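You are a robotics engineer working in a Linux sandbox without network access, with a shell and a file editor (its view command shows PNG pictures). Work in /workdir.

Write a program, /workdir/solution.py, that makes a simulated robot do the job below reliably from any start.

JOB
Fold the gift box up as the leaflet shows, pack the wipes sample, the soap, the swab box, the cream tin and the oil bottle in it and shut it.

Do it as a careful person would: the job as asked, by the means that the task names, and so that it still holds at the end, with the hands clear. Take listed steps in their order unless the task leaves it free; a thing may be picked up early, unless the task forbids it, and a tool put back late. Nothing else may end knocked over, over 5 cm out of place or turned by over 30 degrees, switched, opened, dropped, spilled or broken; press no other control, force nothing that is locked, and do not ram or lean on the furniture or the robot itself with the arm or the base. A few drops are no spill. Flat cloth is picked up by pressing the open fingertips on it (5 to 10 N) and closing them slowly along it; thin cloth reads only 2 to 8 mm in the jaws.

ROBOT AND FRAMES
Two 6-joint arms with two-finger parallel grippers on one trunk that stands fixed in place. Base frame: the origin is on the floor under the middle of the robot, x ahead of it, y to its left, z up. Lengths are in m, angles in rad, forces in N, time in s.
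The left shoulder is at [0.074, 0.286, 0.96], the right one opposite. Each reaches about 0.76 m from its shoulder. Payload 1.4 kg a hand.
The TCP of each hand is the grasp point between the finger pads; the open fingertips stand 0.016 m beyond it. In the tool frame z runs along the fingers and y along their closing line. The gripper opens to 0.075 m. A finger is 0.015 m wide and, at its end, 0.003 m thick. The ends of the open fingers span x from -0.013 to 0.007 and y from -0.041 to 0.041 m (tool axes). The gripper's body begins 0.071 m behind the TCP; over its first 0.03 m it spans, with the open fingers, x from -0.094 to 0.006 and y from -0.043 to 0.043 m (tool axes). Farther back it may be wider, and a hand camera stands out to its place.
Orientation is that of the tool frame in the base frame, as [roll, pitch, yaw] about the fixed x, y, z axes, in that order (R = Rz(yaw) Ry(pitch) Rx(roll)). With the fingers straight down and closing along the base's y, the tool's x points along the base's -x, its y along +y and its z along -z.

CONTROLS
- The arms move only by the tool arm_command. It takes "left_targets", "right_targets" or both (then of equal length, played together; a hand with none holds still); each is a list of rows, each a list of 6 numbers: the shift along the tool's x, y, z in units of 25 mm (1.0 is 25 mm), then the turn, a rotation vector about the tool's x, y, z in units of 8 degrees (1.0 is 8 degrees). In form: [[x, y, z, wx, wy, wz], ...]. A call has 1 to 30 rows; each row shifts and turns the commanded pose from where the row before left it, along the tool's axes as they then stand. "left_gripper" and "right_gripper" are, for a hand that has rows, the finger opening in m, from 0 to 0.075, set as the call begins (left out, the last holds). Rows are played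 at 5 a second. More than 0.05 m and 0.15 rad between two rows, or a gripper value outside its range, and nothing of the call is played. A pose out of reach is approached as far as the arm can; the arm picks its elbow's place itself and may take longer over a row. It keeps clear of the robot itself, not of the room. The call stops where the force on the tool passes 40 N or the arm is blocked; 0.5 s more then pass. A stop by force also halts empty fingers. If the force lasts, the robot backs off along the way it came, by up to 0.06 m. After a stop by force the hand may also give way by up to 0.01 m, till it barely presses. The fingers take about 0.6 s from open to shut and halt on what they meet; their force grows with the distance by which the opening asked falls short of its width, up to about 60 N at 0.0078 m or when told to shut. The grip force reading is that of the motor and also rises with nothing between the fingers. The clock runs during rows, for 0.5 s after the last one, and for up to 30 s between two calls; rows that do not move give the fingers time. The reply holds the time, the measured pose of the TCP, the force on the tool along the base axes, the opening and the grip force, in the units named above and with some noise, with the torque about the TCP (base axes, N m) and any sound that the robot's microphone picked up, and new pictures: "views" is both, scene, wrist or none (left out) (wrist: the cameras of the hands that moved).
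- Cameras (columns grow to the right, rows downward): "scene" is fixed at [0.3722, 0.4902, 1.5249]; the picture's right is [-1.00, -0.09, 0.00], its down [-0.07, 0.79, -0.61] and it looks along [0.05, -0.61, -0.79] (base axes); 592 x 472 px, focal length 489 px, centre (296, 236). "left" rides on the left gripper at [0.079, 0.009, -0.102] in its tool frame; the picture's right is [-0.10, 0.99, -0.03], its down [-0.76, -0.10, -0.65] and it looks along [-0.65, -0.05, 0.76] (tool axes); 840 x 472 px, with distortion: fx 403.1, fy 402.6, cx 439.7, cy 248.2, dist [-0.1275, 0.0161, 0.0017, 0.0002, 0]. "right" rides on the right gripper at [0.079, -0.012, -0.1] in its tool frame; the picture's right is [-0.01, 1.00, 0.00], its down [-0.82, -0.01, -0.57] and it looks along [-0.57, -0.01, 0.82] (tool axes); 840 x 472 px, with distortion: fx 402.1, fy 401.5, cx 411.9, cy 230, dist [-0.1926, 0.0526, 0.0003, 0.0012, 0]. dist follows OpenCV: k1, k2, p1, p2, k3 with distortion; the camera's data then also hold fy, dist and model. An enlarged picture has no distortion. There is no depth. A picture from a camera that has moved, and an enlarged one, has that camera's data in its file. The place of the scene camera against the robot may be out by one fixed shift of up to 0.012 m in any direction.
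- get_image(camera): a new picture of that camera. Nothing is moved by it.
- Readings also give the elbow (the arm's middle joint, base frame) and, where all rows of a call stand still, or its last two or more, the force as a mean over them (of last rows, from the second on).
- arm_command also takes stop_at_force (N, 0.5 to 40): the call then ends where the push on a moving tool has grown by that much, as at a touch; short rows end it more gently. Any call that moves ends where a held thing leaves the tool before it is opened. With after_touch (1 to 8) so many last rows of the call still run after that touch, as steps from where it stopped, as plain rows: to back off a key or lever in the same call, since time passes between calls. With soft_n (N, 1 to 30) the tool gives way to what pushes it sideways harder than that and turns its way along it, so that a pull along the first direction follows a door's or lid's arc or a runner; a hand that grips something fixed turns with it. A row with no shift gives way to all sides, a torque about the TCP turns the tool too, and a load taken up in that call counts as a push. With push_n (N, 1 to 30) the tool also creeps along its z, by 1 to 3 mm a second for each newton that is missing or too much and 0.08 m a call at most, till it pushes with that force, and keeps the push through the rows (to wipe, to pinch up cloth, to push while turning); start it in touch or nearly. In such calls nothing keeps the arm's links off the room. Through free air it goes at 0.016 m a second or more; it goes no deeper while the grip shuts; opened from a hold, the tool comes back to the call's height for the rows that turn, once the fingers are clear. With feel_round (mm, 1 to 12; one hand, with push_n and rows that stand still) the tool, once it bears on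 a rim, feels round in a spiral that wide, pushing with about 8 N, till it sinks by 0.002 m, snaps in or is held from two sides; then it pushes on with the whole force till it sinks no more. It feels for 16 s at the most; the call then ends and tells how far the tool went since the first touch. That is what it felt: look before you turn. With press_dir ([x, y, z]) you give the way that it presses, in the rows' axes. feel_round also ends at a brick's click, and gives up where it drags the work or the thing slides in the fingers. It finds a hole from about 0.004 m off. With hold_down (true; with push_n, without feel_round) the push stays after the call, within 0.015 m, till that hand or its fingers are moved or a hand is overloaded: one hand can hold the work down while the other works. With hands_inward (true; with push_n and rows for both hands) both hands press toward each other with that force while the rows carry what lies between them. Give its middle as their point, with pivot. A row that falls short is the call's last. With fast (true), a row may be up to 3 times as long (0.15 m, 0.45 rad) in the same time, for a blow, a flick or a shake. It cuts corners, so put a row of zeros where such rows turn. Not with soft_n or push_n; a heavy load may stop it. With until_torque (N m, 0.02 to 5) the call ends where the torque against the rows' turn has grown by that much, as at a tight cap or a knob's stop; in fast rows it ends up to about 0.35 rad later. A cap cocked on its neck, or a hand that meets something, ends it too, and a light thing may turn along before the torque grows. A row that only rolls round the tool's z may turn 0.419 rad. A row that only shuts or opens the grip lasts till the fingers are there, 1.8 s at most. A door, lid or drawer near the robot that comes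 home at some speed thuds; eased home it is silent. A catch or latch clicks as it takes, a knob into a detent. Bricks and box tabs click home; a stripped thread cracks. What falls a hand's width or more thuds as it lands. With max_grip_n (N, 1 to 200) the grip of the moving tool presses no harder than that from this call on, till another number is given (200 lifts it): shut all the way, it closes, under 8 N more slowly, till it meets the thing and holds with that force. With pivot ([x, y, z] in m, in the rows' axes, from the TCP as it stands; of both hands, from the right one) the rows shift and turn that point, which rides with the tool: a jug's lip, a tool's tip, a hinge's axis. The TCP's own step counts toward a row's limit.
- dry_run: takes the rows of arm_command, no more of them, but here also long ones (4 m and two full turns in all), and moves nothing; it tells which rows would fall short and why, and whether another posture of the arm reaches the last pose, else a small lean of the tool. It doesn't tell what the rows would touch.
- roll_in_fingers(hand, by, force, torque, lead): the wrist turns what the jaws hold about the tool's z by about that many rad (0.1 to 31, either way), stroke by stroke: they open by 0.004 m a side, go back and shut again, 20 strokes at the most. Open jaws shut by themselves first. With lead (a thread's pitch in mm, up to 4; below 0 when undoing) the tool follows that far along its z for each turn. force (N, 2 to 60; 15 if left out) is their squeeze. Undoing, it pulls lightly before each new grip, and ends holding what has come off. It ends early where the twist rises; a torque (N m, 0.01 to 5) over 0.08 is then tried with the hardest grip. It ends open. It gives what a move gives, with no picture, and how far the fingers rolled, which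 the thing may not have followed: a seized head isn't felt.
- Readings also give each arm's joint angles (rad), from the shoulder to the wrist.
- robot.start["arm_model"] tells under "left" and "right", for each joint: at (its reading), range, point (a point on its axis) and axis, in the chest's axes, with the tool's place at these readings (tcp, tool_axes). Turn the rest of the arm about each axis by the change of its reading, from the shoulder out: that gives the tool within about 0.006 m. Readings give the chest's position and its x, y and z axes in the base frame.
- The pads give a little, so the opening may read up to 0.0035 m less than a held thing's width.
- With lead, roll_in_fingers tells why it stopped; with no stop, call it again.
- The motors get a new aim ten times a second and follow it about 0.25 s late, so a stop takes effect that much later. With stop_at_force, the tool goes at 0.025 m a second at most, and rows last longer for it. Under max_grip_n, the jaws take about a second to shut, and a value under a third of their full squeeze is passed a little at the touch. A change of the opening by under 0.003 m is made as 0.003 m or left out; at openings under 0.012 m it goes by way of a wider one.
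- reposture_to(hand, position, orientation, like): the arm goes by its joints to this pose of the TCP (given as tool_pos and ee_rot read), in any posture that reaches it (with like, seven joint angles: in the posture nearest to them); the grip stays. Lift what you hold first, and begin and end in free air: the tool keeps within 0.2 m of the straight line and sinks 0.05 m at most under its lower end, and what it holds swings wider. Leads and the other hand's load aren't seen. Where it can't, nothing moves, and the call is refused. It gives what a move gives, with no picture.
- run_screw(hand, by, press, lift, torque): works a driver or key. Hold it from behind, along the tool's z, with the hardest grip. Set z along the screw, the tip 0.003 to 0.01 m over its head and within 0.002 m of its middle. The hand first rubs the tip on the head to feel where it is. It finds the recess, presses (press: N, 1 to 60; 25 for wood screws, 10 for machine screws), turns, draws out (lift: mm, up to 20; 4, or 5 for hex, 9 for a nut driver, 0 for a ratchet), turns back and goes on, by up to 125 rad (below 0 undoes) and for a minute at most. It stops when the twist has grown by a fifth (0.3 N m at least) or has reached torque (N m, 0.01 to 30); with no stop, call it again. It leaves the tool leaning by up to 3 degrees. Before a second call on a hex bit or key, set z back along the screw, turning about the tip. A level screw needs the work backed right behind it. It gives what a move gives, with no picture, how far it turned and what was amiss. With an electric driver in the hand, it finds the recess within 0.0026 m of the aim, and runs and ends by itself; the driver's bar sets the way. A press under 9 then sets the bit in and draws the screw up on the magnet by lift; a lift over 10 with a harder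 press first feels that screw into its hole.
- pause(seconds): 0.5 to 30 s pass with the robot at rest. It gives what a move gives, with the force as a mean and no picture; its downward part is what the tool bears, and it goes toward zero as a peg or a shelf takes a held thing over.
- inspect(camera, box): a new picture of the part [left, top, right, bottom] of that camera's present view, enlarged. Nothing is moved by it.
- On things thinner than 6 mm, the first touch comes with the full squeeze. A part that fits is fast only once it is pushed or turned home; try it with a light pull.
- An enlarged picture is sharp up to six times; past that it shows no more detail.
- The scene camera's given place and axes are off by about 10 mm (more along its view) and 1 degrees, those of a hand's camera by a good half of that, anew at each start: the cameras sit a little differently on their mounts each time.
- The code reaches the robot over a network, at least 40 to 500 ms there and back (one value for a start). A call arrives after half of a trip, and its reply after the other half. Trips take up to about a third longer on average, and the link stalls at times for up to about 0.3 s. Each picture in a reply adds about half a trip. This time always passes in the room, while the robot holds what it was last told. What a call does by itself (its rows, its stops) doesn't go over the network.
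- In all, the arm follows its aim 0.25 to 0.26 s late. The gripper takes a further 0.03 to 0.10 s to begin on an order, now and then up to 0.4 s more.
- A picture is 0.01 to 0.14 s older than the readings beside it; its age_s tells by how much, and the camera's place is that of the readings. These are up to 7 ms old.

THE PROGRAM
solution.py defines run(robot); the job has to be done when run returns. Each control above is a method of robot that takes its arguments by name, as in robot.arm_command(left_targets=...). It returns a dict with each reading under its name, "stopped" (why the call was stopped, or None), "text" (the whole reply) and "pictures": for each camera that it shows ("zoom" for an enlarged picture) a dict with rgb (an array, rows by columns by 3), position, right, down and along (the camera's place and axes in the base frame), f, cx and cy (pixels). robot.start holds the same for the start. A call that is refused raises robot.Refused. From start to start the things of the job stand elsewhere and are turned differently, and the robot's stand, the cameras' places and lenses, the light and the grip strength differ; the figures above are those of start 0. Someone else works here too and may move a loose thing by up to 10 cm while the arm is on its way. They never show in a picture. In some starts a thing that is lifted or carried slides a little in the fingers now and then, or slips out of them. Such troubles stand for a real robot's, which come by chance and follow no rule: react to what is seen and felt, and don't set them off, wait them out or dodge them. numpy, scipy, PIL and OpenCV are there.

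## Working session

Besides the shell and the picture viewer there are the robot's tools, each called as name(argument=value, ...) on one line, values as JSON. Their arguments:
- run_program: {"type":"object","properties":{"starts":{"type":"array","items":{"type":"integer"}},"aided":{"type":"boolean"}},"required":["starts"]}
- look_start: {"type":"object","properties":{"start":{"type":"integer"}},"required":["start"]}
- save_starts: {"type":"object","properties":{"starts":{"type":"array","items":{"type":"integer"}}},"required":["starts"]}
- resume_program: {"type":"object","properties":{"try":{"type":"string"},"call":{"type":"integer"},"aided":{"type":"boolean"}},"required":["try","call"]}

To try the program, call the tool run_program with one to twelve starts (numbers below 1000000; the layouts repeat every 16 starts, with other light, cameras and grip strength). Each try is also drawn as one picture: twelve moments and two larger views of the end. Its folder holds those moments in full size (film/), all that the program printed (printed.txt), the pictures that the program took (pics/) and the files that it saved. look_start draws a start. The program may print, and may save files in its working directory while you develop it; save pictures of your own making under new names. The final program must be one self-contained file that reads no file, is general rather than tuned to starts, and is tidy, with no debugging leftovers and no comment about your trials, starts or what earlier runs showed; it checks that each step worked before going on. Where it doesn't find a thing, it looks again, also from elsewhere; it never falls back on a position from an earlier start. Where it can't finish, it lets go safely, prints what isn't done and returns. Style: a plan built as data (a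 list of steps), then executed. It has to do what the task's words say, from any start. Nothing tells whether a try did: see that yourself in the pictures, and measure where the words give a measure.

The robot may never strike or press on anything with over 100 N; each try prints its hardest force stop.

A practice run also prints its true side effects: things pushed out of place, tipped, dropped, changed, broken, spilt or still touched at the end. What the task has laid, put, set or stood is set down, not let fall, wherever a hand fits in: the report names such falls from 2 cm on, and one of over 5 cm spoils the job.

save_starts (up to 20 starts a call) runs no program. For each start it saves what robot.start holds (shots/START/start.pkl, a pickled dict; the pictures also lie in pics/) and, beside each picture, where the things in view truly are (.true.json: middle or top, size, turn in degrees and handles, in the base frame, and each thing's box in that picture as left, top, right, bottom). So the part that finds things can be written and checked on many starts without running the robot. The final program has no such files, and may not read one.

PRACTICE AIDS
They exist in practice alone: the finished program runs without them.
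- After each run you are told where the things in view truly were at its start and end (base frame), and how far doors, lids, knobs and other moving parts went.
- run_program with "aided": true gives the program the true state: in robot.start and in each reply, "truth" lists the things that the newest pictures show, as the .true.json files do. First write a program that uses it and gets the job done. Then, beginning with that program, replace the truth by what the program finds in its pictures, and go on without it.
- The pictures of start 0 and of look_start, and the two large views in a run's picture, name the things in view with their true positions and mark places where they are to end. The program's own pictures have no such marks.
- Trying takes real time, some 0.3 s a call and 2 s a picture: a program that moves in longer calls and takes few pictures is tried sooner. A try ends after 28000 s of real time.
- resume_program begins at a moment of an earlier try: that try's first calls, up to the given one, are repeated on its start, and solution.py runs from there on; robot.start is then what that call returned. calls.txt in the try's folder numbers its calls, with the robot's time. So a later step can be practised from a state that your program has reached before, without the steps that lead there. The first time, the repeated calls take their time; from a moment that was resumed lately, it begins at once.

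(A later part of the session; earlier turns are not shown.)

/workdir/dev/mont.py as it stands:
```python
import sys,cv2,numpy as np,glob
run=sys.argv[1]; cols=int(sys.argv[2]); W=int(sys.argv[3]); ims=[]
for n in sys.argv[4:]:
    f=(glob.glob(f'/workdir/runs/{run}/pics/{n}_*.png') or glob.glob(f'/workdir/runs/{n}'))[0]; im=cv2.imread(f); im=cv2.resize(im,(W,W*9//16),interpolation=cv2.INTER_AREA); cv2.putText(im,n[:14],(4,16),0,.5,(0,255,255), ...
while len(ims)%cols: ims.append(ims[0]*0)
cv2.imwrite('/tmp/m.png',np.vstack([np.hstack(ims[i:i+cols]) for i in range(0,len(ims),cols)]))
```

run_program(starts=[168,169,170,171,172,173,174,175])

```text
start 168: the program ran to its end; ended at 3606 s after 1355 calls; force stops 0; side effects: none; picture: runs/115_start168/film.png
truly, at the start (base frame, m): gift box middle [0.485, 0.191, 0.745], turned 108.0 degrees; wipes sample middle [0.638, -0.014, 0.755], turned 174.0 degrees; gift box inside top [0.484, 0.19, 0.747], turned 108.0 degrees; soap middle [0.504, -0.229, 0.754], turned 45.0 degrees; swab box middle [0.553, -0.115, 0.753], turned 104.0 degrees; cream tin middle [0.461, -0.123, 0.753], turned -162.0 degrees; oil bottle middle [0.354, -0.14, 0.753], turned 111.0 degrees; gift box lid middle [0.325, 0.139, 0.745], turned to 0.1 degrees (shut 90.0, open 0.0); gift box left lid wing middle [0.363, 0.011, 0.745], turned to 0.0 degrees (shut 90.0, open 0.0); gift box lid flap middle [0.252, 0.116, 0.745], turned to -0.0 degrees (shut 90.0, open 0.0); gift box back wall middle [0.403, 0.164, 0.745], turned to -0.0 degrees (shut 90.0, open 0.0); gift box left back ear middle [0.447, 0.027, 0.745], turned to 0.0 degrees (shut 90.0, open 0.0); gift box right lid wing middle [0.282, 0.266, 0.745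], turned to 0.0 degrees (shut 90.0, open 0.0); gift box left side middle [0.529, 0.053, 0.745], turned to -0.0 degrees (shut 90.0, open 0.0); gift box right back ear middle [0.359, 0.301, 0.745], turned to 0.0 degrees (shut 90.0, open 0.0); gift box right side middle [0.441, 0.328, 0.745], turned to -0.0 degrees (shut 90.0, open 0.0)
truly, at the end (base frame, m): gift box middle [0.373, -0.201, 0.745], turned -14.0 degrees; wipes sample middle [0.287, -0.199, 0.758], turned 78.0 degrees; gift box inside top [0.373, -0.199, 0.747], turned -14.0 degrees; soap middle [0.357, -0.217, 0.757], turned 166.0 degrees; swab box middle [0.376, -0.165, 0.756], turned 166.0 degrees; cream tin middle [0.45, -0.189, 0.756], turned -179.0 degrees; oil bottle middle [0.441, -0.238, 0.756], turned -11.0 degrees; tub nozzle middle [0.41, 0.501, 0.757], turned -54.0 degrees; wipes roll middle [0.446, 0.675, 0.785], turned -127.0 degrees; gift box wall top middle [0.359, -0.26, 0.79], turned to 87.1 degrees (shut 90.0, open 0.0); gift box front wall middle [0.358, -0.263, 0.768], turned to 89.4 degrees (shut 90.0, open 0.0); wipes roll middle [0.501, 0.643, 0.785], turned -64.0 degrees; gift box left side middle [0.255, -0.172, 0.768], turned to 90.9 degrees (shut 90.0, open 0.0); gift box lid flap middle [0.384, -0.156, 0.908], turned to 20.1 degrees (shut 90.0, open 0.0); tub nozzle middle [0.541, 0.492, 0.757], turned -32.0 degrees; gift box left lid wing middle [0.273, -0.117, 0.835], turned to 88.8 degrees (shut 90.0, open 0.0)
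truly, parts that move: gift box lid turns from 90 (shut) to 0 (open) degrees: 0.1 at the start, -0.6 to 91.3 on the way, 54.9 at the end; gift box left lid wing turns from 90 (shut) to 0 (open) degrees: 0 at the start, 0 to 160.9 on the way, 88.8 at the end; gift box lid flap turns from 90 (shut) to 0 (open) degrees: -0 at the start, -0 to 108.9 on the way, 20.1 at the end; gift box back wall turns from 90 (shut) to 0 (open) degrees: -0 at the start, -0.6 to 90.7 on the way, 52.2 at the end; gift box left back ear turns from 90 (shut) to 0 (open) degrees: 0 at the start, -0.6 to 156.5 on the way, 89.4 at the end; gift box right lid wing turns from 90 (shut) to 0 (open) degrees: 0 at the start, 0 to 161.3 on the way, 90.4 at the end; gift box left side turns from 90 (shut) to 0 (open) degrees: -0 at the start, -0 to 131.8 on the way, 90.9 at the end; gift box right back ear turns from 90 (shut) to 0 (open) degrees: 0 at the start, -1.1 to 154.1 on the way, 88.9 at the end
right side: bend an ear up
right side: lever it up by that ear
right side: stand it up
left side: bend an ear up
left side: lever it up by that ear
left side: stand it up
left side's crease: press it home
right side's crease: press it home
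right back ear: turn it in
right front ear: turn it in
left back ear: turn it in
left front ear: turn it in
front wall: start its fold
front wall: push it up
front wall: bend its top over
front wall: bend its top over
front wall: tuck the inner wall in
  trouble: the card does not give way
front wall: tuck the inner wall in
flap: start the fold of the back wall, which lifts the lid off the table
flap: fold it in
left wing: start its fold
left wing: crease it
right wing: start its fold
right wing: crease it
back wall: push it up
wipes sample: pack it
soap: pack it
swab box: pack it
cream tin: pack it
oil bottle: pack it
lid: shut it with the wings and the flap inside
lid: shut it with the wings and the flap inside
lid: shut it with the wings and the flap inside
lid: shut it with the wings and the flap inside
lid: shut it with the wings and the flap inside
lid: shut it with the wings and the flap inside
lid: shut it with the wings and the flap inside
lid: shut it with the wings and the flap inside
lid: shut it with the wings and the flap inside
lid: shut it with the wings and the flap inside
lid: shut it with the wings and the flap inside
Giving up: the step does not work. Not done: lid.

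start 169: the program ran to its end; ended at 1934 s after 802 calls; force stops 0; side effects: none; picture: runs/115_start169/film.png
truly, at the start (base frame, m): gift box middle [0.428, 0.1, 0.748], turned 72.0 degrees; wipes sample middle [0.51, -0.16, 0.758], turned 59.0 degrees; gift box inside top [0.427, 0.101, 0.75], turned 72.0 degrees; soap middle [0.187, -0.232, 0.757], turned -96.0 degrees; swab box middle [0.434, -0.178, 0.756], turned 90.0 degrees; cream tin middle [0.232, -0.034, 0.756], turned 162.0 degrees; oil bottle middle [0.338, -0.133, 0.756], turned 76.0 degrees; gift box left lid wing middle [0.224, 0.027, 0.748], turned to 0.0 degrees (shut 90.0, open 0.0); gift box left back ear middle [0.302, -0.01, 0.748], turned to 0.0 degrees (shut 90.0, open 0.0); gift box lid middle [0.268, 0.153, 0.748], turned to 0.1 degrees (shut 90.0, open 0.0); gift box back wall middle [0.346, 0.127, 0.748], turned to -0.0 degrees (shut 90.0, open 0.0); gift box lid flap middle [0.195, 0.177, 0.748], turned to -0.0 degrees (shut 90.0, open 0.0); gift box left side middle [0.383, -0.037, 0.748], turned to -0.0 degrees (shut 90.0, open 0.0); gift box right lid wing middle [0.307, 0.281, 0.748], turned to 0.0 degrees (shut 90.0, open 0.0); gift box left front ear middle [0.468, -0.064, 0.748], turned to -0.0 degrees (shut 90.0, open 0.0); gift box right back ear middle [0.391, 0.264, 0.748], turned to 0.0 degrees (shut 90.0, open 0.0)
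truly, at the end (base frame, m): gift box middle [0.348, 0.013, 0.748], turned 1.0 degrees; wipes sample middle [0.269, 0.017, 0.761], turned 92.0 degrees; soap middle [0.187, -0.232, 0.757], turned -96.0 degrees; cream tin middle [0.26, -0.277, 0.756], turned 45.0 degrees; gift box lid flap middle [0.346, 0.181, 0.886], turned to 63.0 degrees (shut 90.0, open 0.0); tub nozzle middle [0.513, 0.442, 0.76], turned -99.0 degrees; gift box left lid wing middle [0.232, 0.136, 0.838], turned to 97.4 degrees (shut 90.0, open 0.0); gift box lid middle [0.347, 0.148, 0.825], turned to 0.8 degrees (shut 90.0, open 0.0)
truly, parts that move: gift box left lid wing turns from 90 (shut) to 0 (open) degrees: 0 at the start, 0 to 162.3 on the way, 97.4 at the end; gift box left back ear turns from 90 (shut) to 0 (open) degrees: 0 at the start, -0.7 to 155.2 on the way, 91.9 at the end; gift box lid turns from 90 (shut) to 0 (open) degrees: 0.1 at the start, -0.6 to 9.7 on the way, 0.8 at the end; gift box back wall turns from 90 (shut) to 0 (open) degrees: -0 at the start, -0.4 to 90.6 on the way, 47.1 at the end; gift box lid flap turns from 90 (shut) to 0 (open) degrees: -0 at the start, -0 to 109.2 on the way, 63 at the end; gift box left side turns from 90 (shut) to 0 (open) degrees: -0 at the start, -0 to 131.9 on the way, 89 at the end; gift box right lid wing turns from 90 (shut) to 0 (open) degrees: 0 at the start, 0 to 163.8 on the way, 98.2 at the end; gift box left front ear turns from 90 (shut) to 0 (open) degrees: -0 at the start, -0 to 156.9 on the way, 89.6 at the end
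right side: bend an ear up
right side: lever it up by that ear
right side: stand it up
left side: bend an ear up
left side: lever it up by that ear
left side: stand it up
left side's crease: press it home
right side's crease: press it home
right back ear: turn it in
right front ear: turn it in
left back ear: turn it in
left front ear: turn it in
front wall: start its fold
front wall: push it up
front wall: bend its top over
front wall: tuck the inner wall in
flap: start the fold of the back wall, which lifts the lid off the table
flap: fold it in
left wing: start its fold
left wing: crease it
right wing: start its fold
right wing: crease it
back wall: push it up
wipes sample: pack it
soap: pack it
  trouble: the soap cannot be got at
soap: pack it
  trouble: the soap cannot be got at
soap: pack it
  trouble: the soap cannot be got at
soap: pack it
  trouble: the soap cannot be got at
soap: pack it
  trouble: the soap cannot be got at
soap: pack it
  trouble: the soap cannot be got at
soap: pack it
  trouble: the soap cannot be got at
soap: pack it
  trouble: the soap cannot be got at
soap: pack it
  trouble: the soap cannot be got at
soap: pack it
  trouble: the soap cannot be got at
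soap: pack it
  trouble: the soap cannot be got at
Giving up: the step does not work. Not done: soap, swab box, cream tin, oil bottle, wipes sample, lid.

start 170: the program ran to its end; ended at 2302 s after 937 calls; force stops 0; side effects: none; picture: runs/115_start170/film.png
truly, at the start (base frame, m): gift box middle [0.395, 0.064, 0.741], turned -47.0 degrees; wipes sample middle [0.275, -0.168, 0.751], turned 165.0 degrees; gift box inside top [0.396, 0.066, 0.743], turned -47.0 degrees; soap middle [0.34, -0.23, 0.75], turned -90.0 degrees; swab box middle [0.426, -0.256, 0.749], turned -140.0 degrees; cream tin middle [0.249, -0.23, 0.749], turned -76.0 degrees; oil bottle middle [0.51, -0.246, 0.749], turned -93.0 degrees; gift box wall top middle [0.313, -0.012, 0.741], turned to 0.0 degrees (shut 90.0, open 0.0); gift box inner wall middle [0.294, -0.03, 0.741], turned to 0.0 degrees (shut 90.0, open 0.0); gift box front wall middle [0.332, 0.005, 0.741], turned to -0.1 degrees (shut 90.0, open 0.0); gift box left front ear middle [0.232, 0.109, 0.742], turned to -0.0 degrees (shut 90.0, open 0.0); gift box left side middle [0.297, 0.17, 0.741], turned to -0.0 degrees (shut 90.0, open 0.0); gift box right front ear middle [0.428, -0.102, 0.742], turned to -0.0 degrees (shut 90.0, open 0.0); gift box back wall middle [0.459, 0.124, 0.741], turned to -0.0 degrees (shut 90.0, open 0.0); gift box right side middle [0.493, -0.041, 0.741], turned to -0.0 degrees (shut 90.0, open 0.0); gift box left back ear middle [0.36, 0.228, 0.741], turned to 0.0 degrees (shut 90.0, open 0.0)
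truly, at the end (base frame, m): gift box middle [0.425, -0.034, 0.741], turned 38.0 degrees; tub nozzle middle [0.394, 0.427, 0.753], turned -157.0 degrees; tub nozzle middle [0.49, 0.411, 0.753], turned -94.0 degrees
truly, parts that move: gift box wall top turns from 90 (shut) to 0 (open) degrees: 0 at the start, 0 to 107.3 on the way, 89.4 at the end; gift box inner wall turns from 90 (shut) to 0 (open) degrees: 0 at the start, 0 to 108.8 on the way, 89.7 at the end; gift box front wall turns from 90 (shut) to 0 (open) degrees: -0.1 at the start, -3.6 to 90.6 on the way, 89.3 at the end; gift box left front ear turns from 90 (shut) to 0 (open) degrees: -0 at the start, -1.6 to 151.2 on the way, 89.6 at the end; gift box left side turns from 90 (shut) to 0 (open) degrees: -0 at the start, -0.1 to 132.2 on the way, 89.7 at the end; gift box right front ear turns from 90 (shut) to 0 (open) degrees: -0 at the start, -0 to 154 on the way, 89.6 at the end; gift box back wall turns from 90 (shut) to 0 (open) degrees: -0 at the start, -3.6 to 90.7 on the way, 87.4 at the end; gift box right side turns from 90 (shut) to 0 (open) degrees: -0 at the start, -0.1 to 132 on the way, 90.1 at the end
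right side: bend an ear up
  trouble: a pose is out of reach
right side: bend an ear up
right side: lever it up by that ear
right side: stand it up
left side: bend an ear up
left side: lever it up by that ear
left side: stand it up
left side's crease: press it home
right side's crease: press it home
right back ear: turn it in
right front ear: turn it in
left back ear: turn it in
left front ear: turn it in
front wall: start its fold
front wall: push it up
front wall: bend its top over
front wall: tuck the inner wall in
flap: start the fold of the back wall, which lifts the lid off the table
flap: fold it in
left wing: start its fold
left wing: crease it
right wing: start its fold
right wing: crease it
back wall: push it up
wipes sample: pack it
  trouble: the wipes sample is not where it was
wipes sample: pack it
soap: pack it
swab box: pack it
cream tin: pack it
  trouble: a move ended early (stopped in row 9 (right hand): the held thing left the tool; the commanded pose is now the measured one)
cream tin: pack it
  trouble: the cream tin is not where it was
cream tin: pack it
oil bottle: pack it
lid: shut it with the wings and the flap inside
The box is folded, packed and shut.

start 171: the program ran to its end; ended at 2217 s after 930 calls; force stops 0; side effects: none; picture: runs/115_start171/film.png
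truly, at the start (base frame, m): gift box middle [0.465, 0.118, 0.734], turned 4.0 degrees; wipes sample middle [0.37, -0.156, 0.743], turned -147.0 degrees; gift box inside top [0.465, 0.12, 0.735], turned 4.0 degrees; soap middle [0.539, -0.197, 0.742], turned 61.0 degrees; swab box middle [0.269, -0.135, 0.741], turned -178.0 degrees; cream tin middle [0.5, -0.087, 0.741], turned 157.0 degrees; oil bottle middle [0.271, 0.061, 0.741], turned -46.0 degrees; gift box left side middle [0.322, 0.107, 0.734], turned to -0.0 degrees (shut 90.0, open 0.0); gift box left front ear middle [0.329, 0.018, 0.734], turned to -0.0 degrees (shut 90.0, open 0.0); gift box left back ear middle [0.315, 0.193, 0.734], turned to 0.0 degrees (shut 90.0, open 0.0); gift box inner wall middle [0.476, -0.02, 0.734], turned to 0.0 degrees (shut 90.0, open 0.0); gift box wall top middle [0.474, 0.006, 0.734], turned to 0.0 degrees (shut 90.0, open 0.0); gift box front wall middle [0.472, 0.031, 0.734], turned to -0.1 degrees (shut 90.0, open 0.0); gift box left lid wing middle [0.319, 0.278, 0.734], turned to 0.0 degrees (shut 90.0, open 0.0); gift box back wall middle [0.459, 0.204, 0.734], turned to -0.0 degrees (shut 90.0, open 0.0); gift box lid middle [0.452, 0.286, 0.734], turned to 0.1 degrees (shut 90.0, open 0.0)
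truly, at the end (base frame, m): gift box middle [0.349, 0.033, 0.734], turned -14.0 degrees; tub nozzle middle [0.308, 0.524, 0.745], turned -53.0 degrees; wipes roll middle [0.329, 0.631, 0.774], turned -128.0 degrees; tub nozzle middle [0.412, 0.508, 0.745], turned -115.0 degrees; wipes roll middle [0.472, 0.671, 0.774], turned -119.0 degrees; wipes roll middle [0.527, 0.606, 0.774], turned -105.0 degrees
truly, parts that move: gift box left side turns from 90 (shut) to 0 (open) degrees: -0 at the start, -0.1 to 132 on the way, 89.7 at the end; gift box left front ear turns from 90 (shut) to 0 (open) degrees: -0 at the start, -0 to 152.2 on the way, 89.6 at the end; gift box left back ear turns from 90 (shut) to 0 (open) degrees: 0 at the start, -0.6 to 155.9 on the way, 89.5 at the end; gift box inner wall turns from 90 (shut) to 0 (open) degrees: 0 at the start, 0 to 111.1 on the way, 92.5 at the end; gift box wall top turns from 90 (shut) to 0 (open) degrees: 0 at the start, 0 to 97.7 on the way, 86.6 at the end; gift box front wall turns from 90 (shut) to 0 (open) degrees: -0.1 at the start, -3.9 to 90.6 on the way, 89.3 at the end; gift box left lid wing turns from 90 (shut) to 0 (open) degrees: 0 at the start, 0 to 161 on the way, 95.3 at the end; gift box back wall turns from 90 (shut) to 0 (open) degrees: -0 at the start, -3.9 to 90.7 on the way, 87.4 at the end
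right side: bend an ear up
right side: lever it up by that ear
right side: stand it up
left side: bend an ear up
left side: lever it up by that ear
left side: stand it up
left side's crease: press it home
right side's crease: press it home
right back ear: turn it in
right front ear: turn it in
left back ear: turn it in
left front ear: turn it in
front wall: start its fold
front wall: push it up
front wall: bend its top over
front wall: tuck the inner wall in
flap: start the fold of the back wall, which lifts the lid off the table
flap: fold it in
left wing: start its fold
left wing: crease it
right wing: start its fold
right wing: crease it
back wall: push it up
wipes sample: pack it
soap: pack it
swab box: pack it
  trouble: the fingers do not hold what they should
swab box: pack it
cream tin: pack it
oil bottle: pack it
lid: shut it with the wings and the flap inside
The box is folded, packed and shut.

start 172: the program ran to its end; ended at 2037 s after 864 calls; force stops 0; side effects: none; picture: runs/115_start172/film.png
truly, at the start (base frame, m): gift box middle [0.418, 0.302, 0.747], turned -73.0 degrees; wipes sample middle [0.454, -0.078, 0.756], turned 75.0 degrees; gift box inside top [0.42, 0.302, 0.748], turned -73.0 degrees; soap middle [0.464, 0.017, 0.755], turned 16.0 degrees; swab box middle [0.276, -0.136, 0.754], turned -108.0 degrees; cream tin middle [0.353, -0.214, 0.754], turned -71.0 degrees; oil bottle middle [0.36, 0.036, 0.754], turned 110.0 degrees; gift box wall top middle [0.31, 0.268, 0.747], turned to 0.0 degrees (shut 90.0, open 0.0); gift box inner wall middle [0.286, 0.26, 0.747], turned to 0.0 degrees (shut 90.0, open 0.0); gift box front wall middle [0.335, 0.276, 0.747], turned to -0.1 degrees (shut 90.0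, open 0.0); gift box right front ear middle [0.376, 0.138, 0.747], turned to -0.0 degrees (shut 90.0, open 0.0); gift box right side middle [0.461, 0.164, 0.747], turned to -0.0 degrees (shut 90.0, open 0.0); gift box left front ear middle [0.29, 0.412, 0.747], turned to -0.0 degrees (shut 90.0, open 0.0); gift box back wall middle [0.501, 0.328, 0.747], turned to -0.0 degrees (shut 90.0, open 0.0); gift box left side middle [0.375, 0.439, 0.747], turned to -0.0 degrees (shut 90.0, open 0.0); gift box right back ear middle [0.543, 0.19, 0.747], turned to 0.0 degrees (shut 90.0, open 0.0)
truly, at the end (base frame, m): gift box inside top [0.341, 0.116, 0.748], turned -7.0 degrees; gift box back wall middle [0.349, 0.179, 0.769], turned to 87.4 degrees (shut 90.0, open 0.0); gift box left lid wing middle [0.226, 0.134, 0.771], turned to 92.1 degrees (shut 90.0, open 0.0); gift box left side middle [0.22, 0.129, 0.769], turned to 89.8 degrees (shut 90.0, open 0.0)
truly, parts that move: gift box wall top turns from 90 (shut) to 0 (open) degrees: 0 at the start, 0 to 99.8 on the way, 88.1 at the end; gift box inner wall turns from 90 (shut) to 0 (open) degrees: 0 at the start, 0 to 110.8 on the way, 91 at the end; gift box front wall turns from 90 (shut) to 0 (open) degrees: -0.1 at the start, -0.1 to 90.6 on the way, 89.3 at the end; gift box right front ear turns from 90 (shut) to 0 (open) degrees: -0 at the start, -0.9 to 154.4 on the way, 89.6 at the end; gift box right side turns from 90 (shut) to 0 (open) degrees: -0 at the start, -0.1 to 132 on the way, 90.6 at the end; gift box left front ear turns from 90 (shut) to 0 (open) degrees: -0 at the start, -0.5 to 153.1 on the way, 89.6 at the end; gift box back wall turns from 90 (shut) to 0 (open) degrees: -0 at the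 start, -3.5 to 90.7 on the way, 87.4 at the end; gift box left side turns from 90 (shut) to 0 (open) degrees: -0 at the start, -0.1 to 132.3 on the way, 89.8 at the end
right side: bend an ear up
right side: lever it up by that ear
right side: stand it up
left side: bend an ear up
left side: lever it up by that ear
left side: stand it up
left side's crease: press it home
right side's crease: press it home
right back ear: turn it in
right front ear: turn it in
left back ear: turn it in
left front ear: turn it in
front wall: start its fold
front wall: push it up
front wall: bend its top over
front wall: tuck the inner wall in
flap: start the fold of the back wall, which lifts the lid off the table
flap: fold it in
left wing: start its fold
left wing: crease it
right wing: start its fold
right wing: crease it
back wall: push it up
wipes sample: pack it
  trouble: the wipes sample is not where it was
wipes sample: pack it
soap: pack it
swab box: pack it
cream tin: pack it
oil bottle: pack it
lid: shut it with the wings and the flap inside
The box is folded, packed and shut.

start 173: the program ran to its end; ended at 2278 s after 950 calls; force stops 0; side effects: none; picture: runs/115_start173/film.png
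truly, at the start (base frame, m): gift box middle [0.291, 0.201, 0.743], turned 73.0 degrees; wipes sample middle [0.411, -0.113, 0.752], turned -112.0 degrees; gift box inside top [0.289, 0.201, 0.744], turned 73.0 degrees; soap middle [0.268, -0.093, 0.751], turned -177.0 degrees; swab box middle [0.544, 0.1, 0.75], turned 82.0 degrees; cream tin middle [0.328, -0.17, 0.75], turned 130.0 degrees; oil bottle middle [0.565, -0.001, 0.75], turned -36.0 degrees; gift box front wall middle [0.373, 0.175, 0.743], turned to -0.1 degrees (shut 90.0, open 0.0); gift box wall top middle [0.398, 0.167, 0.743], turned to 0.0 degrees (shut 90.0, open 0.0); gift box inner wall middle [0.422, 0.16, 0.743], turned to 0.0 degrees (shut 90.0, open 0.0); gift box right front ear middle [0.419, 0.312, 0.743], turned to -0.0 degrees (shut 90.0, open 0.0); gift box back wall middle [0.208, 0.227, 0.743], turned to -0.0 degrees (shut 90.0, open 0.0); gift box right side middle [0.333, 0.339, 0.743], turned to -0.0 degrees (shut 90.0, open 0.0); gift box left front ear middle [0.333, 0.037, 0.743], turned to -0.0 degrees (shut 90.0, open 0.0); gift box left side middle [0.248, 0.063, 0.743], turned to -0.0 degrees (shut 90.0, open 0.0); gift box right back ear middle [0.251, 0.364, 0.743], turned to 0.0 degrees (shut 90.0, open 0.0)
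truly, at the end (base frame, m): gift box inside top [0.371, 0.147, 0.744], turned -151.0 degrees; tub nozzle middle [0.246, 0.611, 0.754], turned -122.0 degrees; tub nozzle middle [0.322, 0.591, 0.754], turned -126.0 degrees; wipes roll middle [0.34, 0.713, 0.783], turned -38.0 degrees; wipes roll middle [0.288, 0.753, 0.783], turned -81.0 degrees; tub nozzle middle [0.42, 0.648, 0.754], turned -46.0 degrees; gift box wall top middle [0.341, 0.202, 0.788], turned to 88.6 degrees (shut 90.0, open 0.0); gift box front wall middle [0.339, 0.205, 0.765], turned to 89.3 degrees (shut 90.0, open 0.0); gift box inner wall middle [0.342, 0.199, 0.766], turned to 90.5 degrees (shut 90.0, open 0.0); gift box lid flap middle [0.345, 0.195, 0.763], turned to 83.8 degrees (shut 90.0, open 0.0)
truly, parts that move: gift box front wall turns from 90 (shut) to 0 (open) degrees: -0.1 at the start, -4 to 90.6 on the way, 89.3 at the end; gift box wall top turns from 90 (shut) to 0 (open) degrees: 0 at the start, 0 to 97.3 on the way, 88.6 at the end; gift box inner wall turns from 90 (shut) to 0 (open) degrees: 0 at the start, 0 to 108.6 on the way, 90.5 at the end; gift box right front ear turns from 90 (shut) to 0 (open) degrees: -0 at the start, -0 to 157.3 on the way, 89.6 at the end; gift box back wall turns from 90 (shut) to 0 (open) degrees: -0 at the start, -0.4 to 90.7 on the way, 87.4 at the end; gift box right side turns from 90 (shut) to 0 (open) degrees: -0 at the start, -0.1 to 132.4 on the way, 89.8 at the end; gift box left front ear turns from 90 (shut) to 0 (open) degrees: -0 at the start, -0 to 153.4 on the way, 89.6 at the end; gift box left side turns from 90 (shut) to 0 (open) degrees: -0 at the start, -0 to 132.6 on the way, 89.8 at the end
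right side: bend an ear up
right side: lever it up by that ear
right side: stand it up
left side: bend an ear up
left side: lever it up by that ear
left side: stand it up
left side's crease: press it home
right side's crease: press it home
right back ear: turn it in
right front ear: turn it in
left back ear: turn it in
left front ear: turn it in
front wall: start its fold
front wall: push it up
front wall: bend its top over
front wall: tuck the inner wall in
flap: start the fold of the back wall, which lifts the lid off the table
flap: fold it in
left wing: start its fold
left wing: crease it
right wing: start its fold
right wing: crease it
back wall: push it up
wipes sample: pack it
soap: pack it
swab box: pack it
cream tin: pack it
oil bottle: pack it
lid: shut it with the wings and the flap inside
The box is folded, packed and shut.

start 174: the program ran to its end; ended at 2481 s after 1004 calls; force stops 0; side effects: none; picture: runs/115_start174/film.png
truly, at the start (base frame, m): gift box middle [0.397, 0.2, 0.75], turned 14.0 degrees; wipes sample middle [0.423, -0.127, 0.759], turned -44.0 degrees; gift box inside top [0.397, 0.202, 0.751], turned 14.0 degrees; soap middle [0.52, -0.025, 0.758], turned -124.0 degrees; swab box middle [0.303, -0.173, 0.757], turned 9.0 degrees; cream tin middle [0.265, -0.075, 0.757], turned -137.0 degrees; oil bottle middle [0.384, -0.034, 0.757], turned -158.0 degrees; gift box left side middle [0.258, 0.164, 0.75], turned to -0.0 degrees (shut 90.0, open 0.0); gift box left back ear middle [0.237, 0.248, 0.75], turned to 0.0 degrees (shut 90.0, open 0.0); gift box left front ear middle [0.28, 0.078, 0.75], turned to -0.0 degrees (shut 90.0, open 0.0); gift box inner wall middle [0.432, 0.067, 0.75],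 turned to 0.0 degrees (shut 90.0, open 0.0); gift box front wall middle [0.419, 0.116, 0.75], turned to -0.1 degrees (shut 90.0, open 0.0); gift box back wall middle [0.376, 0.284, 0.75], turned to -0.0 degrees (shut 90.0, open 0.0); gift box wall top middle [0.425, 0.091, 0.75], turned to 0.0 degrees (shut 90.0, open 0.0); gift box left lid wing middle [0.225, 0.333, 0.75], turned to 0.0 degrees (shut 90.0, open 0.0); gift box lid middle [0.355, 0.363, 0.75], turned to 0.1 degrees (shut 90.0, open 0.0)
truly, at the end (base frame, m): gift box middle [0.353, 0.167, 0.75], turned -158.0 degrees; gift box inside top [0.353, 0.165, 0.751], turned -158.0 degrees; tub nozzle middle [0.291, 0.521, 0.761], turned -67.0 degrees; wipes roll middle [0.354, 0.626, 0.79], turned -48.0 degrees; tub nozzle middle [0.397, 0.543, 0.761], turned -110.0 degrees; tub nozzle middle [0.488, 0.543, 0.761], turned -32.0 degrees; gift box wall top middle [0.33, 0.223, 0.795], turned to 86.9 degrees (shut 90.0, open 0.0); gift box front wall middle [0.329, 0.226, 0.773], turned to 89.3 degrees (shut 90.0, open 0.0); gift box inner wall middle [0.331, 0.22, 0.773], turned to 92.2 degrees (shut 90.0, open 0.0); gift box lid flap middle [0.333, 0.215, 0.772], turned to 84.8 degrees (shut 90.0, open 0.0); wipes roll middle [0.535, 0.654, 0.79], turned -102.0 degrees
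truly, parts that move: gift box left side turns from 90 (shut) to 0 (open) degrees: -0 at the start, -0.1 to 132.3 on the way, 89.7 at the end; gift box left back ear turns from 90 (shut) to 0 (open) degrees: 0 at the start, -1.7 to 155.1 on the way, 89.4 at the end; gift box left front ear turns from 90 (shut) to 0 (open) degrees: -0 at the start, -0 to 152 on the way, 89.6 at the end; gift box inner wall turns from 90 (shut) to 0 (open) degrees: 0 at the start, 0 to 111.1 on the way, 92.2 at the end; gift box front wall turns from 90 (shut) to 0 (open) degrees: -0.1 at the start, -3.9 to 90.6 on the way, 89.3 at the end; gift box back wall turns from 90 (shut) to 0 (open) degrees: -0 at the start, -0.4 to 90.7 on the way, 87.4 at the end; gift box wall top turns from 90 (shut) to 0 (open) degrees: 0 at the start, 0 to 97.5 on the way, 86.9 at the end; gift box left lid wing turns from 90 (shut) to 0 (open) degrees: 0 at the start, 0 to 161.8 on the way, 96.3 at the end
right side: bend an ear up
  trouble: a pose is out of reach
right side: bend an ear up
right side: lever it up by that ear
right side: stand it up
left side: bend an ear up
left side: lever it up by that ear
left side: stand it up
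left side's crease: press it home
right side's crease: press it home
right back ear: turn it in
right front ear: turn it in
left back ear: turn it in
left front ear: turn it in
front wall: start its fold
front wall: push it up
front wall: bend its top over
front wall: tuck the inner wall in
flap: start the fold of the back wall, which lifts the lid off the table
flap: fold it in
left wing: start its fold
left wing: crease it
right wing: start its fold
right wing: crease it
back wall: push it up
wipes sample: pack it
soap: pack it
swab box: pack it
cream tin: pack it
oil bottle: pack it
lid: shut it with the wings and the flap inside
The box is folded, packed and shut.

start 175: the program ran to its end; ended at 2586 s after 988 calls; force stops 0; side effects: none; picture: runs/115_start175/film.png
truly, at the start (base frame, m): gift box middle [0.504, 0.162, 0.747], turned -27.0 degrees; wipes sample middle [0.599, -0.13, 0.756], turned 57.0 degrees; gift box inside top [0.505, 0.163, 0.748], turned -27.0 degrees; soap middle [0.446, -0.121, 0.755], turned 105.0 degrees; swab box middle [0.428, -0.211, 0.754], turned 97.0 degrees; cream tin middle [0.283, -0.092, 0.754], turned -160.0 degrees; oil bottle middle [0.389, -0.02, 0.754], turned 103.0 degrees; gift box left front ear middle [0.335, 0.147, 0.747], turned to -0.0 degrees (shut 90.0, open 0.0); gift box left side middle [0.375, 0.227, 0.747], turned to -0.0 degrees (shut 90.0, open 0.0); gift box left back ear middle [0.414, 0.304, 0.747], turned to 0.0 degrees (shut 90.0, open 0.0); gift box front wall middle [0.465, 0.084, 0.747], turned to -0.1 degrees (shut 90.0, open 0.0); gift box wall top middle [0.453, 0.061, 0.747], turned to 0.0 degrees (shut 90.0, open 0.0); gift box inner wall middle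 [0.441, 0.039, 0.747], turned to 0.0 degrees (shut 90.0, open 0.0); gift box back wall middle [0.543, 0.239, 0.747], turned to -0.0 degrees (shut 90.0, open 0.0); gift box left lid wing middle [0.462, 0.375, 0.747], turned to 0.0 degrees (shut 90.0, open 0.0); gift box lid middle [0.58, 0.312, 0.747], turned to 0.1 degrees (shut 90.0, open 0.0)
truly, at the end (base frame, m): gift box middle [0.408, -0.034, 0.747], turned 28.0 degrees; tub nozzle middle [0.452, 0.49, 0.758], turned -100.0 degrees
truly, parts that move: gift box left front ear turns from 90 (shut) to 0 (open) degrees: -0 at the start, -0.5 to 153.6 on the way, 89.6 at the end; gift box left side turns from 90 (shut) to 0 (open) degrees: -0 at the start, -0.1 to 132.1 on the way, 89.7 at the end; gift box left back ear turns from 90 (shut) to 0 (open) degrees: 0 at the start, 0 to 157.8 on the way, 89.5 at the end; gift box front wall turns from 90 (shut) to 0 (open) degrees: -0.1 at the start, -4.2 to 90.6 on the way, 89.3 at the end; gift box wall top turns from 90 (shut) to 0 (open) degrees: 0 at the start, 0 to 98.5 on the way, 88 at the end; gift box inner wall turns from 90 (shut) to 0 (open) degrees: 0 at the start, 0 to 111.1 on the way, 91.1 at the end; gift box back wall turns from 90 (shut) to 0 (open) degrees: -0 at the start, -3.8 to 90.7 on the way, 87.4 at the end; gift box left lid wing turns from 90 (shut) to 0 (open) degrees: 0 at the start, 0 to 161.8 on the way, 96.7 at the end
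right side: bend an ear up
  trouble: there is no room for it
right side: bend an ear up
right side: lever it up by that ear
right side: stand it up
left side: bend an ear up
left side: lever it up by that ear
left side: stand it up
left side's crease: press it home
right side's crease: press it home
right back ear: turn it in
right front ear: turn it in
left back ear: turn it in
left front ear: turn it in
front wall: start its fold
front wall: push it up
front wall: bend its top over
front wall: tuck the inner wall in
flap: start the fold of the back wall, which lifts the lid off the table
flap: fold it in
left wing: start its fold
left wing: crease it
right wing: start its fold
right wing: crease it
back wall: push it up
wipes sample: pack it
soap: pack it
swab box: pack it
cream tin: pack it
oil bottle: pack it
lid: shut it with the wings and the flap inside
The box is folded, packed and shut.
```

```bash
cd /workdir; ls runs/115_start168/pics/*.png | sed 's/.*\///' | sort -n | tail -75 | tr '\n' ' '; echo; tail -480 runs/115_start168/calls.txt | head -120 | cut -c1-110; grep -n "^def shut_lid" -B40 -A50 src/f_ops.py
```

```text
858_right.png 861_left.png 876_left.png 877_right.png 882_left.png 894_left.png 897_left.png 909_left.png 914_left.png 915_right.png 918_right.png 928_right.png 933_left.png 934_right.png 938_right.png 947_right.png 952_left.png 953_right.png 958_right.png 967_right.png 972_left.png 973_right.png 978_right.png 988_right.png 993_left.png 994_right.png 997_right.png 1006_right.png 1011_left.png 1012_right.png 1017_left.png 1018_right.png 1021_left.png 1050_left.png 1051_right.png 1056_left.png 1057_right.png 1060_left.png 1090_left.png 1091_right.png 1094_left.png 1122_left.png 1123_right.png 1126_left.png 1156_left.png 1157_right.png 1162_left.png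 1191_left.png 1192_right.png 1197_left.png 1226_left.png 1227_right.png 1230_left.png 1259_left.png 1260_right.png 1263_left.png 1292_left.png 1293_right.png 1299_left.png 1327_left.png 1328_right.png 1331_right.png 1340_left.png 1341_right.png 1346_left.png 1375_left.png 1376_right.png 1381_left.png 1382_right.png 1385_right.png 1394_left.png 1395_right.png 1400_left.png 1429_left.png 1430_right.png 
876 2292.0 s arm_command
877 2292.4 s get_image
878 2295.3 s arm_command
879 2296.4 s reposture_to
880 2298.6 s arm_command
881 2299.7 s reposture_to
882 2300.0 s get_image
883 2300.6 s get_image
884 2307.8 s arm_command
885 2308.9 s reposture_to
886 2311.8 s arm_command
887 2312.9 s reposture_to
888 2313.2 s get_image
889 2316.7 s arm_command
890 2318.2 s arm_command
891 2321.7 s arm_command
892 2323.3 s arm_command
893 2326.1 s arm_command
894 2327.1 s reposture_to
895 2329.4 s arm_command
896 2331.7 s arm_command
897 2332.0 s get_image
898 2335.1 s arm_command
899 2336.2 s reposture_to
900 2342.6 s arm_command
901 2343.7 s reposture_to
902 2344.0 s get_image
903 2344.5 s get_image
904 2353.4 s arm_command
905 2354.5 s reposture_to
906 2357.2 s arm_command
907 2358.3 s reposture_to
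908 2358.8 s get_image
909 2361.8 s arm_command
910 2363.3 s arm_command
911 2366.8 s arm_command
912 2368.5 s arm_command
913 2374.0 s arm_command
914 2375.1 s reposture_to
915 2377.4 s arm_command
916 2379.7 s arm_command
917 2380.0 s get_image
918 2382.6 s arm_command
919 2383.7 s reposture_to
920 2388.7 s arm_command
921 2389.8 s reposture_to
922 2390.1 s get_image
923 2390.7 s get_image
924 2395.8 s arm_command
925 2396.9 s reposture_to
926 2397.3 s get_image
927 2400.7 s arm_command
928 2402.1 s arm_command
929 2405.6 s arm_command
930 2407.3 s arm_command
931 2412.6 s arm_command
932 2413.7 s reposture_to
933 2415.9 s arm_command
934 2418.2 s arm_command
935 2418.5 s get_image
936 2422.1 s arm_command
937 2423.1 s reposture_to
938 2425.1 s arm_command
939 2426.2 s reposture_to
940 2426.6 s get_image
941 2427.2 s get_image
942 2432.8 s arm_command
943 2433.9 s reposture_to
944 2437.5 s arm_command
945 2438.5 s reposture_to
946 2438.9 s get_image
947 2439.5 s get_image
948 2446.7 s arm_command
949 2447.8 s reposture_to
950 2448.2 s get_image
951 2454.8 s arm_command
952 2455.9 s reposture_to
953 2459.0 s arm_command
954 2465.8 s arm_command
955 2472.1 s arm_command
956 2474.8 s arm_command
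957 2477.1 s arm_command
958 2479.8 s arm_command
959 2481.2 s arm_command
960 2482.7 s arm_command
961 2484.2 s arm_command
962 2485.7 s arm_command
963 2488.9 s arm_command
964 2490.6 s arm_command
965 2492.3 s arm_command
966 2493.8 s arm_command
967 2495.3 s arm_command
968 2497.8 s arm_command
969 2504.6 s arm_command
970 2511.5 s arm_command
971 2518.3 s arm_command
972 2522.4 s arm_command
973 2525.1 s arm_command
974 2527.1 s arm_command
975 2528.2 s reposture_to
976 2532.0 s arm_command
977 2533.0 s reposture_to
978 2533.4 s get_image
979 2533.9 s get_image
980 2543.8 s arm_command
981 2544.9 s reposture_to
982 2551.7 s arm_command
983 2552.8 s reposture_to
984 2553.2 s get_image
985 2553.8 s get_image
986 2570.4 s arm_command
987 2571.5 s reposture_to
988 2571.9 s get_image
989 2579.1 s arm_command
990 2580.1 s arm_command
991 2581.2 s reposture_to
992 2584.3 s arm_command
993 2591.2 s arm_command
994 2594.8 s arm_command
995 2597.4 s arm_command
220-
221-    return [
222-        *reach_in(hand, hinge @ grip, 26),
223-        Move(hand, hinge, [Key(grip)] * 3, opening=0, holds=(.8, 6)),
224-        Move(hand, hinge, [key(angle, ramp(angle + 4, 20)) for angle in np.linspace(0, top, 13)], swing=4, wait=wait),
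225-        Move(hand, hinge, [key(top * (1 - ease), max(0, 1 - 2 * ease)) for ease in np.linspace(.1, 1, 10)], swing=4),
226-        Move(hand, hinge, [Key(grip)] * 2 + [Key(grip @ at(z=55))], opening=22)]
227-
228-
229-SHUT_FINGERS = np.array([(side * np.interp(z, FINGER_HEIGHTS, FINGER_THICKNESS), 6 - share * finger_width(z), z)
230-                         for z in range(0, 70, 2) for side in (-1, 1) for share in np.linspace(0, 1, 7)])
231-
232-
233-def push_on(angles, name, reach, stance, moment):
234-    """The key at which the shut fingers fold a panel by its outer face, their tips that far from its crease."""
235-    face = crease(name, angles) @ ry(-angles[name])
236-    cloud = SHUT_FINGERS @ (face[:3, :3].T @ stance[:3, :3]).T + [reach, 0, 0]
237-    cloud = cloud[(cloud[:, 0] > 0) & (cloud[:, 0] < breadth(name, angles))]
238-    touch = cloud[cloud[:, 2].argmax()]
239-    tip, point = carry(face, [[reach, 0, -HALF_BOARD - touch[2]], [*touch[:2], -HALF_BOARD]])
240-    pose = at(*tip) @ stance @ at(z=max(0, 9 - tip[2]) / stance[2, 2])
241-    return Key(pose, face[:3, 2] * moment / max(touch[0], .8 * reach), point=point)
242-
243-
244-def push_up(angles, name, hand, spin, veer, goal, reach, moment, wait):
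245-    """Gets shut fingers under a wall and pushes it up, while the floor is held down."""
246-    heading = PANELS[name].heading + veer
247-
248-    def key(angle, share):
249-        return push_on({**angles, name: angle}, name, reach, leaning(heading, 45, spin), moment * share * resistance(angle - angles[name]))
250-
251-    keys = [key(angle, 1) for angle in np.linspace(np.clip(angles[name] - 8, 8, 60), goal, 20)]
252-    entry = at(*rz(heading)[:3, 0] * 55) @ keys[0].pose
253-    back = [key(goal * (1 - .6 * ease), max(0, 1 - 1.3 * ease)) for ease in (.2, .4, .6, .8, 1)]
254-    return [
255-        arrive(hand, at(), at(z=60) @ entry, 0),
256-        Move(hand, at(), [Key(at(z=6) @ entry), *keys], wait=wait),
257-        Move(hand, at(), back + [Key(at(*crease(name)[:2, 0] * out, rise) @ back[-1].pose) for out, rise in ((15, 0), (50, 40))])]
258-
259-
260:def shut_lid(angles, hand, spin, tilt):
261-    """One finger pushes the lid over; the other gets behind the back wall and backs the box while the flap is tucked."""
262-    def key(wall, lid, moment=0, lean=45, backing=0, rise=0):
263-        face = crease('lid', {**FLAT, 'back wall': wall}) @ ry(-lid)
264-        tip = carry(face, [[66, 0, -HALF_BOARD - rise]])[0]
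265-        return Key(at(*tip) @ leaning(90, lean, 0) @ at(38.5) @ rz(spin) @ rx(-tilt), face[:3, 2] * moment / 66 - [0, backing, 0], point=tip)
266-
267-    start, ajar, backing = angles['back wall'], lid_ajar(angles), flap_moment(angles, FLAP_TUCKED) / 32
268-    spring, lean = np.interp(angles['lid'], (20, 50), (200, 120)), np.interp(ajar, (61, 71), (38, 33))
269-    entry = key(start - 14, angles['lid'])
270-    move = partial(Move, hand, at(), stride=8)
271-    return [
272-        arrive(hand, at(), at(0, 70, 50) @ entry.pose, 75),
273-        move([entry] + [key(start + (90 - start) * share, angles['lid'] + 6 * share, 110 * share) for share in (0, .33, .67, 1)]
274-             + [key(90, lid, moment, backing=.7) for lid, moment in ((20, 300), (35, 270), (50, 240)) if lid > angles['lid'] + 10]
275-             + [key(90, ajar, spring, lean, (200 - spring) / 50)], wait=3),
276-        move([key(90, ajar, spring - 20, lean, backing)], exactly=True),
277-        move([key(90, 71, spring + 30, 33, backing), key(90, 81, 320, 27, backing)], stride=5, wait=.6, exactly=True),
278-        move([key(90, 83, 400, 26)]),
279-        move([key(90, 90, 450, 18), key(90, 90, 900, 15)], wait=20),
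280-        move([key(90, 90, 200, 15), key(90, 90, 0, 12, rise=10), key(90, 90, 0, 12, rise=80)], stride=20)]
281-
282-
283-FLAP_TUCKED = 114
284-
285-
286-def lid_ajar(angles):
287-    """The lid's angle while its flap is bent: far enough from its rest to bear up against the fingers on the flap."""
288-    return float(np.clip(angles['lid'] + 14, 61, 66))
289-
290-
291-def flap_moment(angles, angle):
292-    return float(np.clip(4 * (angle - angles['flap']), 0, 140))
293-
294-
295-def tuck_flap(angles, hand, veer):
296-    """Steadies the front wall while the lid comes over, then bends the flap and leads it down inside that wall."""
297-    def key(lid, flap, press=0):
298-        push = push_on({**FLAT, 'back wall': 90, 'lid': lid, 'flap': flap}, 'flap', 25, leaning(veer - 90, 25, 90), flap_moment(angles, flap))
299-        return replace(push, force=push.force + down(press))
300-
301-    lids = lid_ajar(angles) + np.array([0, 0, 0, .5, 1, 1.5])
302-    arc = [key(lid, flap) for lid, flap in zip(lids, np.linspace(min(angles['flap'], 90) - 20, FLAP_TUCKED, len(lids)))]
303-    inside = key(80, FLAP_TUCKED, 2)
304-    move = partial(Move, hand, at())
305-    return [
306-        *hold_down(hand, (0, -49, 52), leaning(veer - 90, 50, 90), 13),
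307-        move([Key(arc[0].pose @ at(z=30)), arc[0]]),
308-        move(arc[1:], stride=8, exactly=True),
309-        move([key(71, FLAP_TUCKED, 2), inside], stride=5, exactly=True),
310-        move([Key(at(0, -14, 2) @ inside.pose), Key(at(0, -60, 70) @ inside.pose)])]
```

```bash
cd /workdir && python dev/mont.py 115_start168 4 480 1011 1012 1017 1018 1021 1050 1051 1056 1057 1060 1090 1091 1122 1123 1156 1157; sed -n '950,1050p' runs/115_start168/calls.txt | awk '{printf "%s %s %s; ", $1,$2,substr($4,1,5)}'; grep -v "arm_command$\|reposture_to$\|get_image$" runs/115_start168/calls.txt | head
```

```text
950 2448.2 get_i; 951 2454.8 arm_c; 952 2455.9 repos; 953 2459.0 arm_c; 954 2465.8 arm_c; 955 2472.1 arm_c; 956 2474.8 arm_c; 957 2477.1 arm_c; 958 2479.8 arm_c; 959 2481.2 arm_c; 960 2482.7 arm_c; 961 2484.2 arm_c; 962 2485.7 arm_c; 963 2488.9 arm_c; 964 2490.6 arm_c; 965 2492.3 arm_c; 966 2493.8 arm_c; 967 2495.3 arm_c; 968 2497.8 arm_c; 969 2504.6 arm_c; 970 2511.5 arm_c; 971 2518.3 arm_c; 972 2522.4 arm_c; 973 2525.1 arm_c; 974 2527.1 arm_c; 975 2528.2 repos; 976 2532.0 arm_c; 977 2533.0 repos; 978 2533.4 get_i; 979 2533.9 get_i; 980 2543.8 arm_c; 981 2544.9 repos; 982 2551.7 arm_c; 983 2552.8 repos; 984 2553.2 get_i; 985 2553.8 get_i; 986 2570.4 arm_c; 987 2571.5 repos; 988 2571.9 get_i; 989 2579.1 arm_c; 990 2580.1 arm_c; 991 2581.2 repos; 992 2584.3 arm_c; 993 2591.2 arm_c; 994 2594.8 arm_c; 995 2597.4 arm_c; 996 2599.6 arm_c; 997 2603.1 arm_c; 998 2604.6 arm_c; 999 2606.1 arm_c; 1000 2607.5 arm_c; 1001 2609.0 arm_c; 1002 2612.1 arm_c; 1003 2613.6 arm_c; 1004 2615.1 arm_c; 1005 2616.6 arm_c; 1006 2618.1 arm_c; 1007 2620.5 arm_c; 1008 2627.4 arm_c; 1009 2634.3 arm_c; 1010 2641.1 arm_c; 1011 2645.4 arm_c; 1012 2648.0 arm_c; 1013 2650.0 arm_c; 1014 2651.0 repos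; 1015 2658.2 arm_c; 1016 2659.2 repos; 1017 2659.6 get_i; 1018 2660.2 get_i; 1019 2667.8 arm_c; 1020 2668.9 repos; 1021 2669.3 get_i; 1022 2671.0 arm_c; 1023 2672.1 repos; 1024 2675.2 arm_c; 1025 2682.1 arm_c; 1026 2685.7 arm_c; 1027 2688.2 arm_c; 1028 2690.5 arm_c; 1029 2693.8 arm_c; 1030 2695.2 arm_c; 1031 2696.7 arm_c; 1032 2698.2 arm_c; 1033 2699.7 arm_c; 1034 2702.8 arm_c; 1035 2704.2 arm_c; 1036 2705.7 arm_c; 1037 2707.2 arm_c; 1038 2708.7 arm_c; 1039 2711.1 arm_c; 1040 2718.0 arm_c; 1041 2724.9 arm_c; 1042 2731.8 arm_c; 1043 2736.0 arm_c; 1044 2738.7 arm_c; 1045 2740.8 arm_c; 1046 2741.9 repos; 1047 2747.5 arm_c; 1048 2748.6 repos; 1049 2749.0 get_i; 1050 2749.5 get_i; 
```

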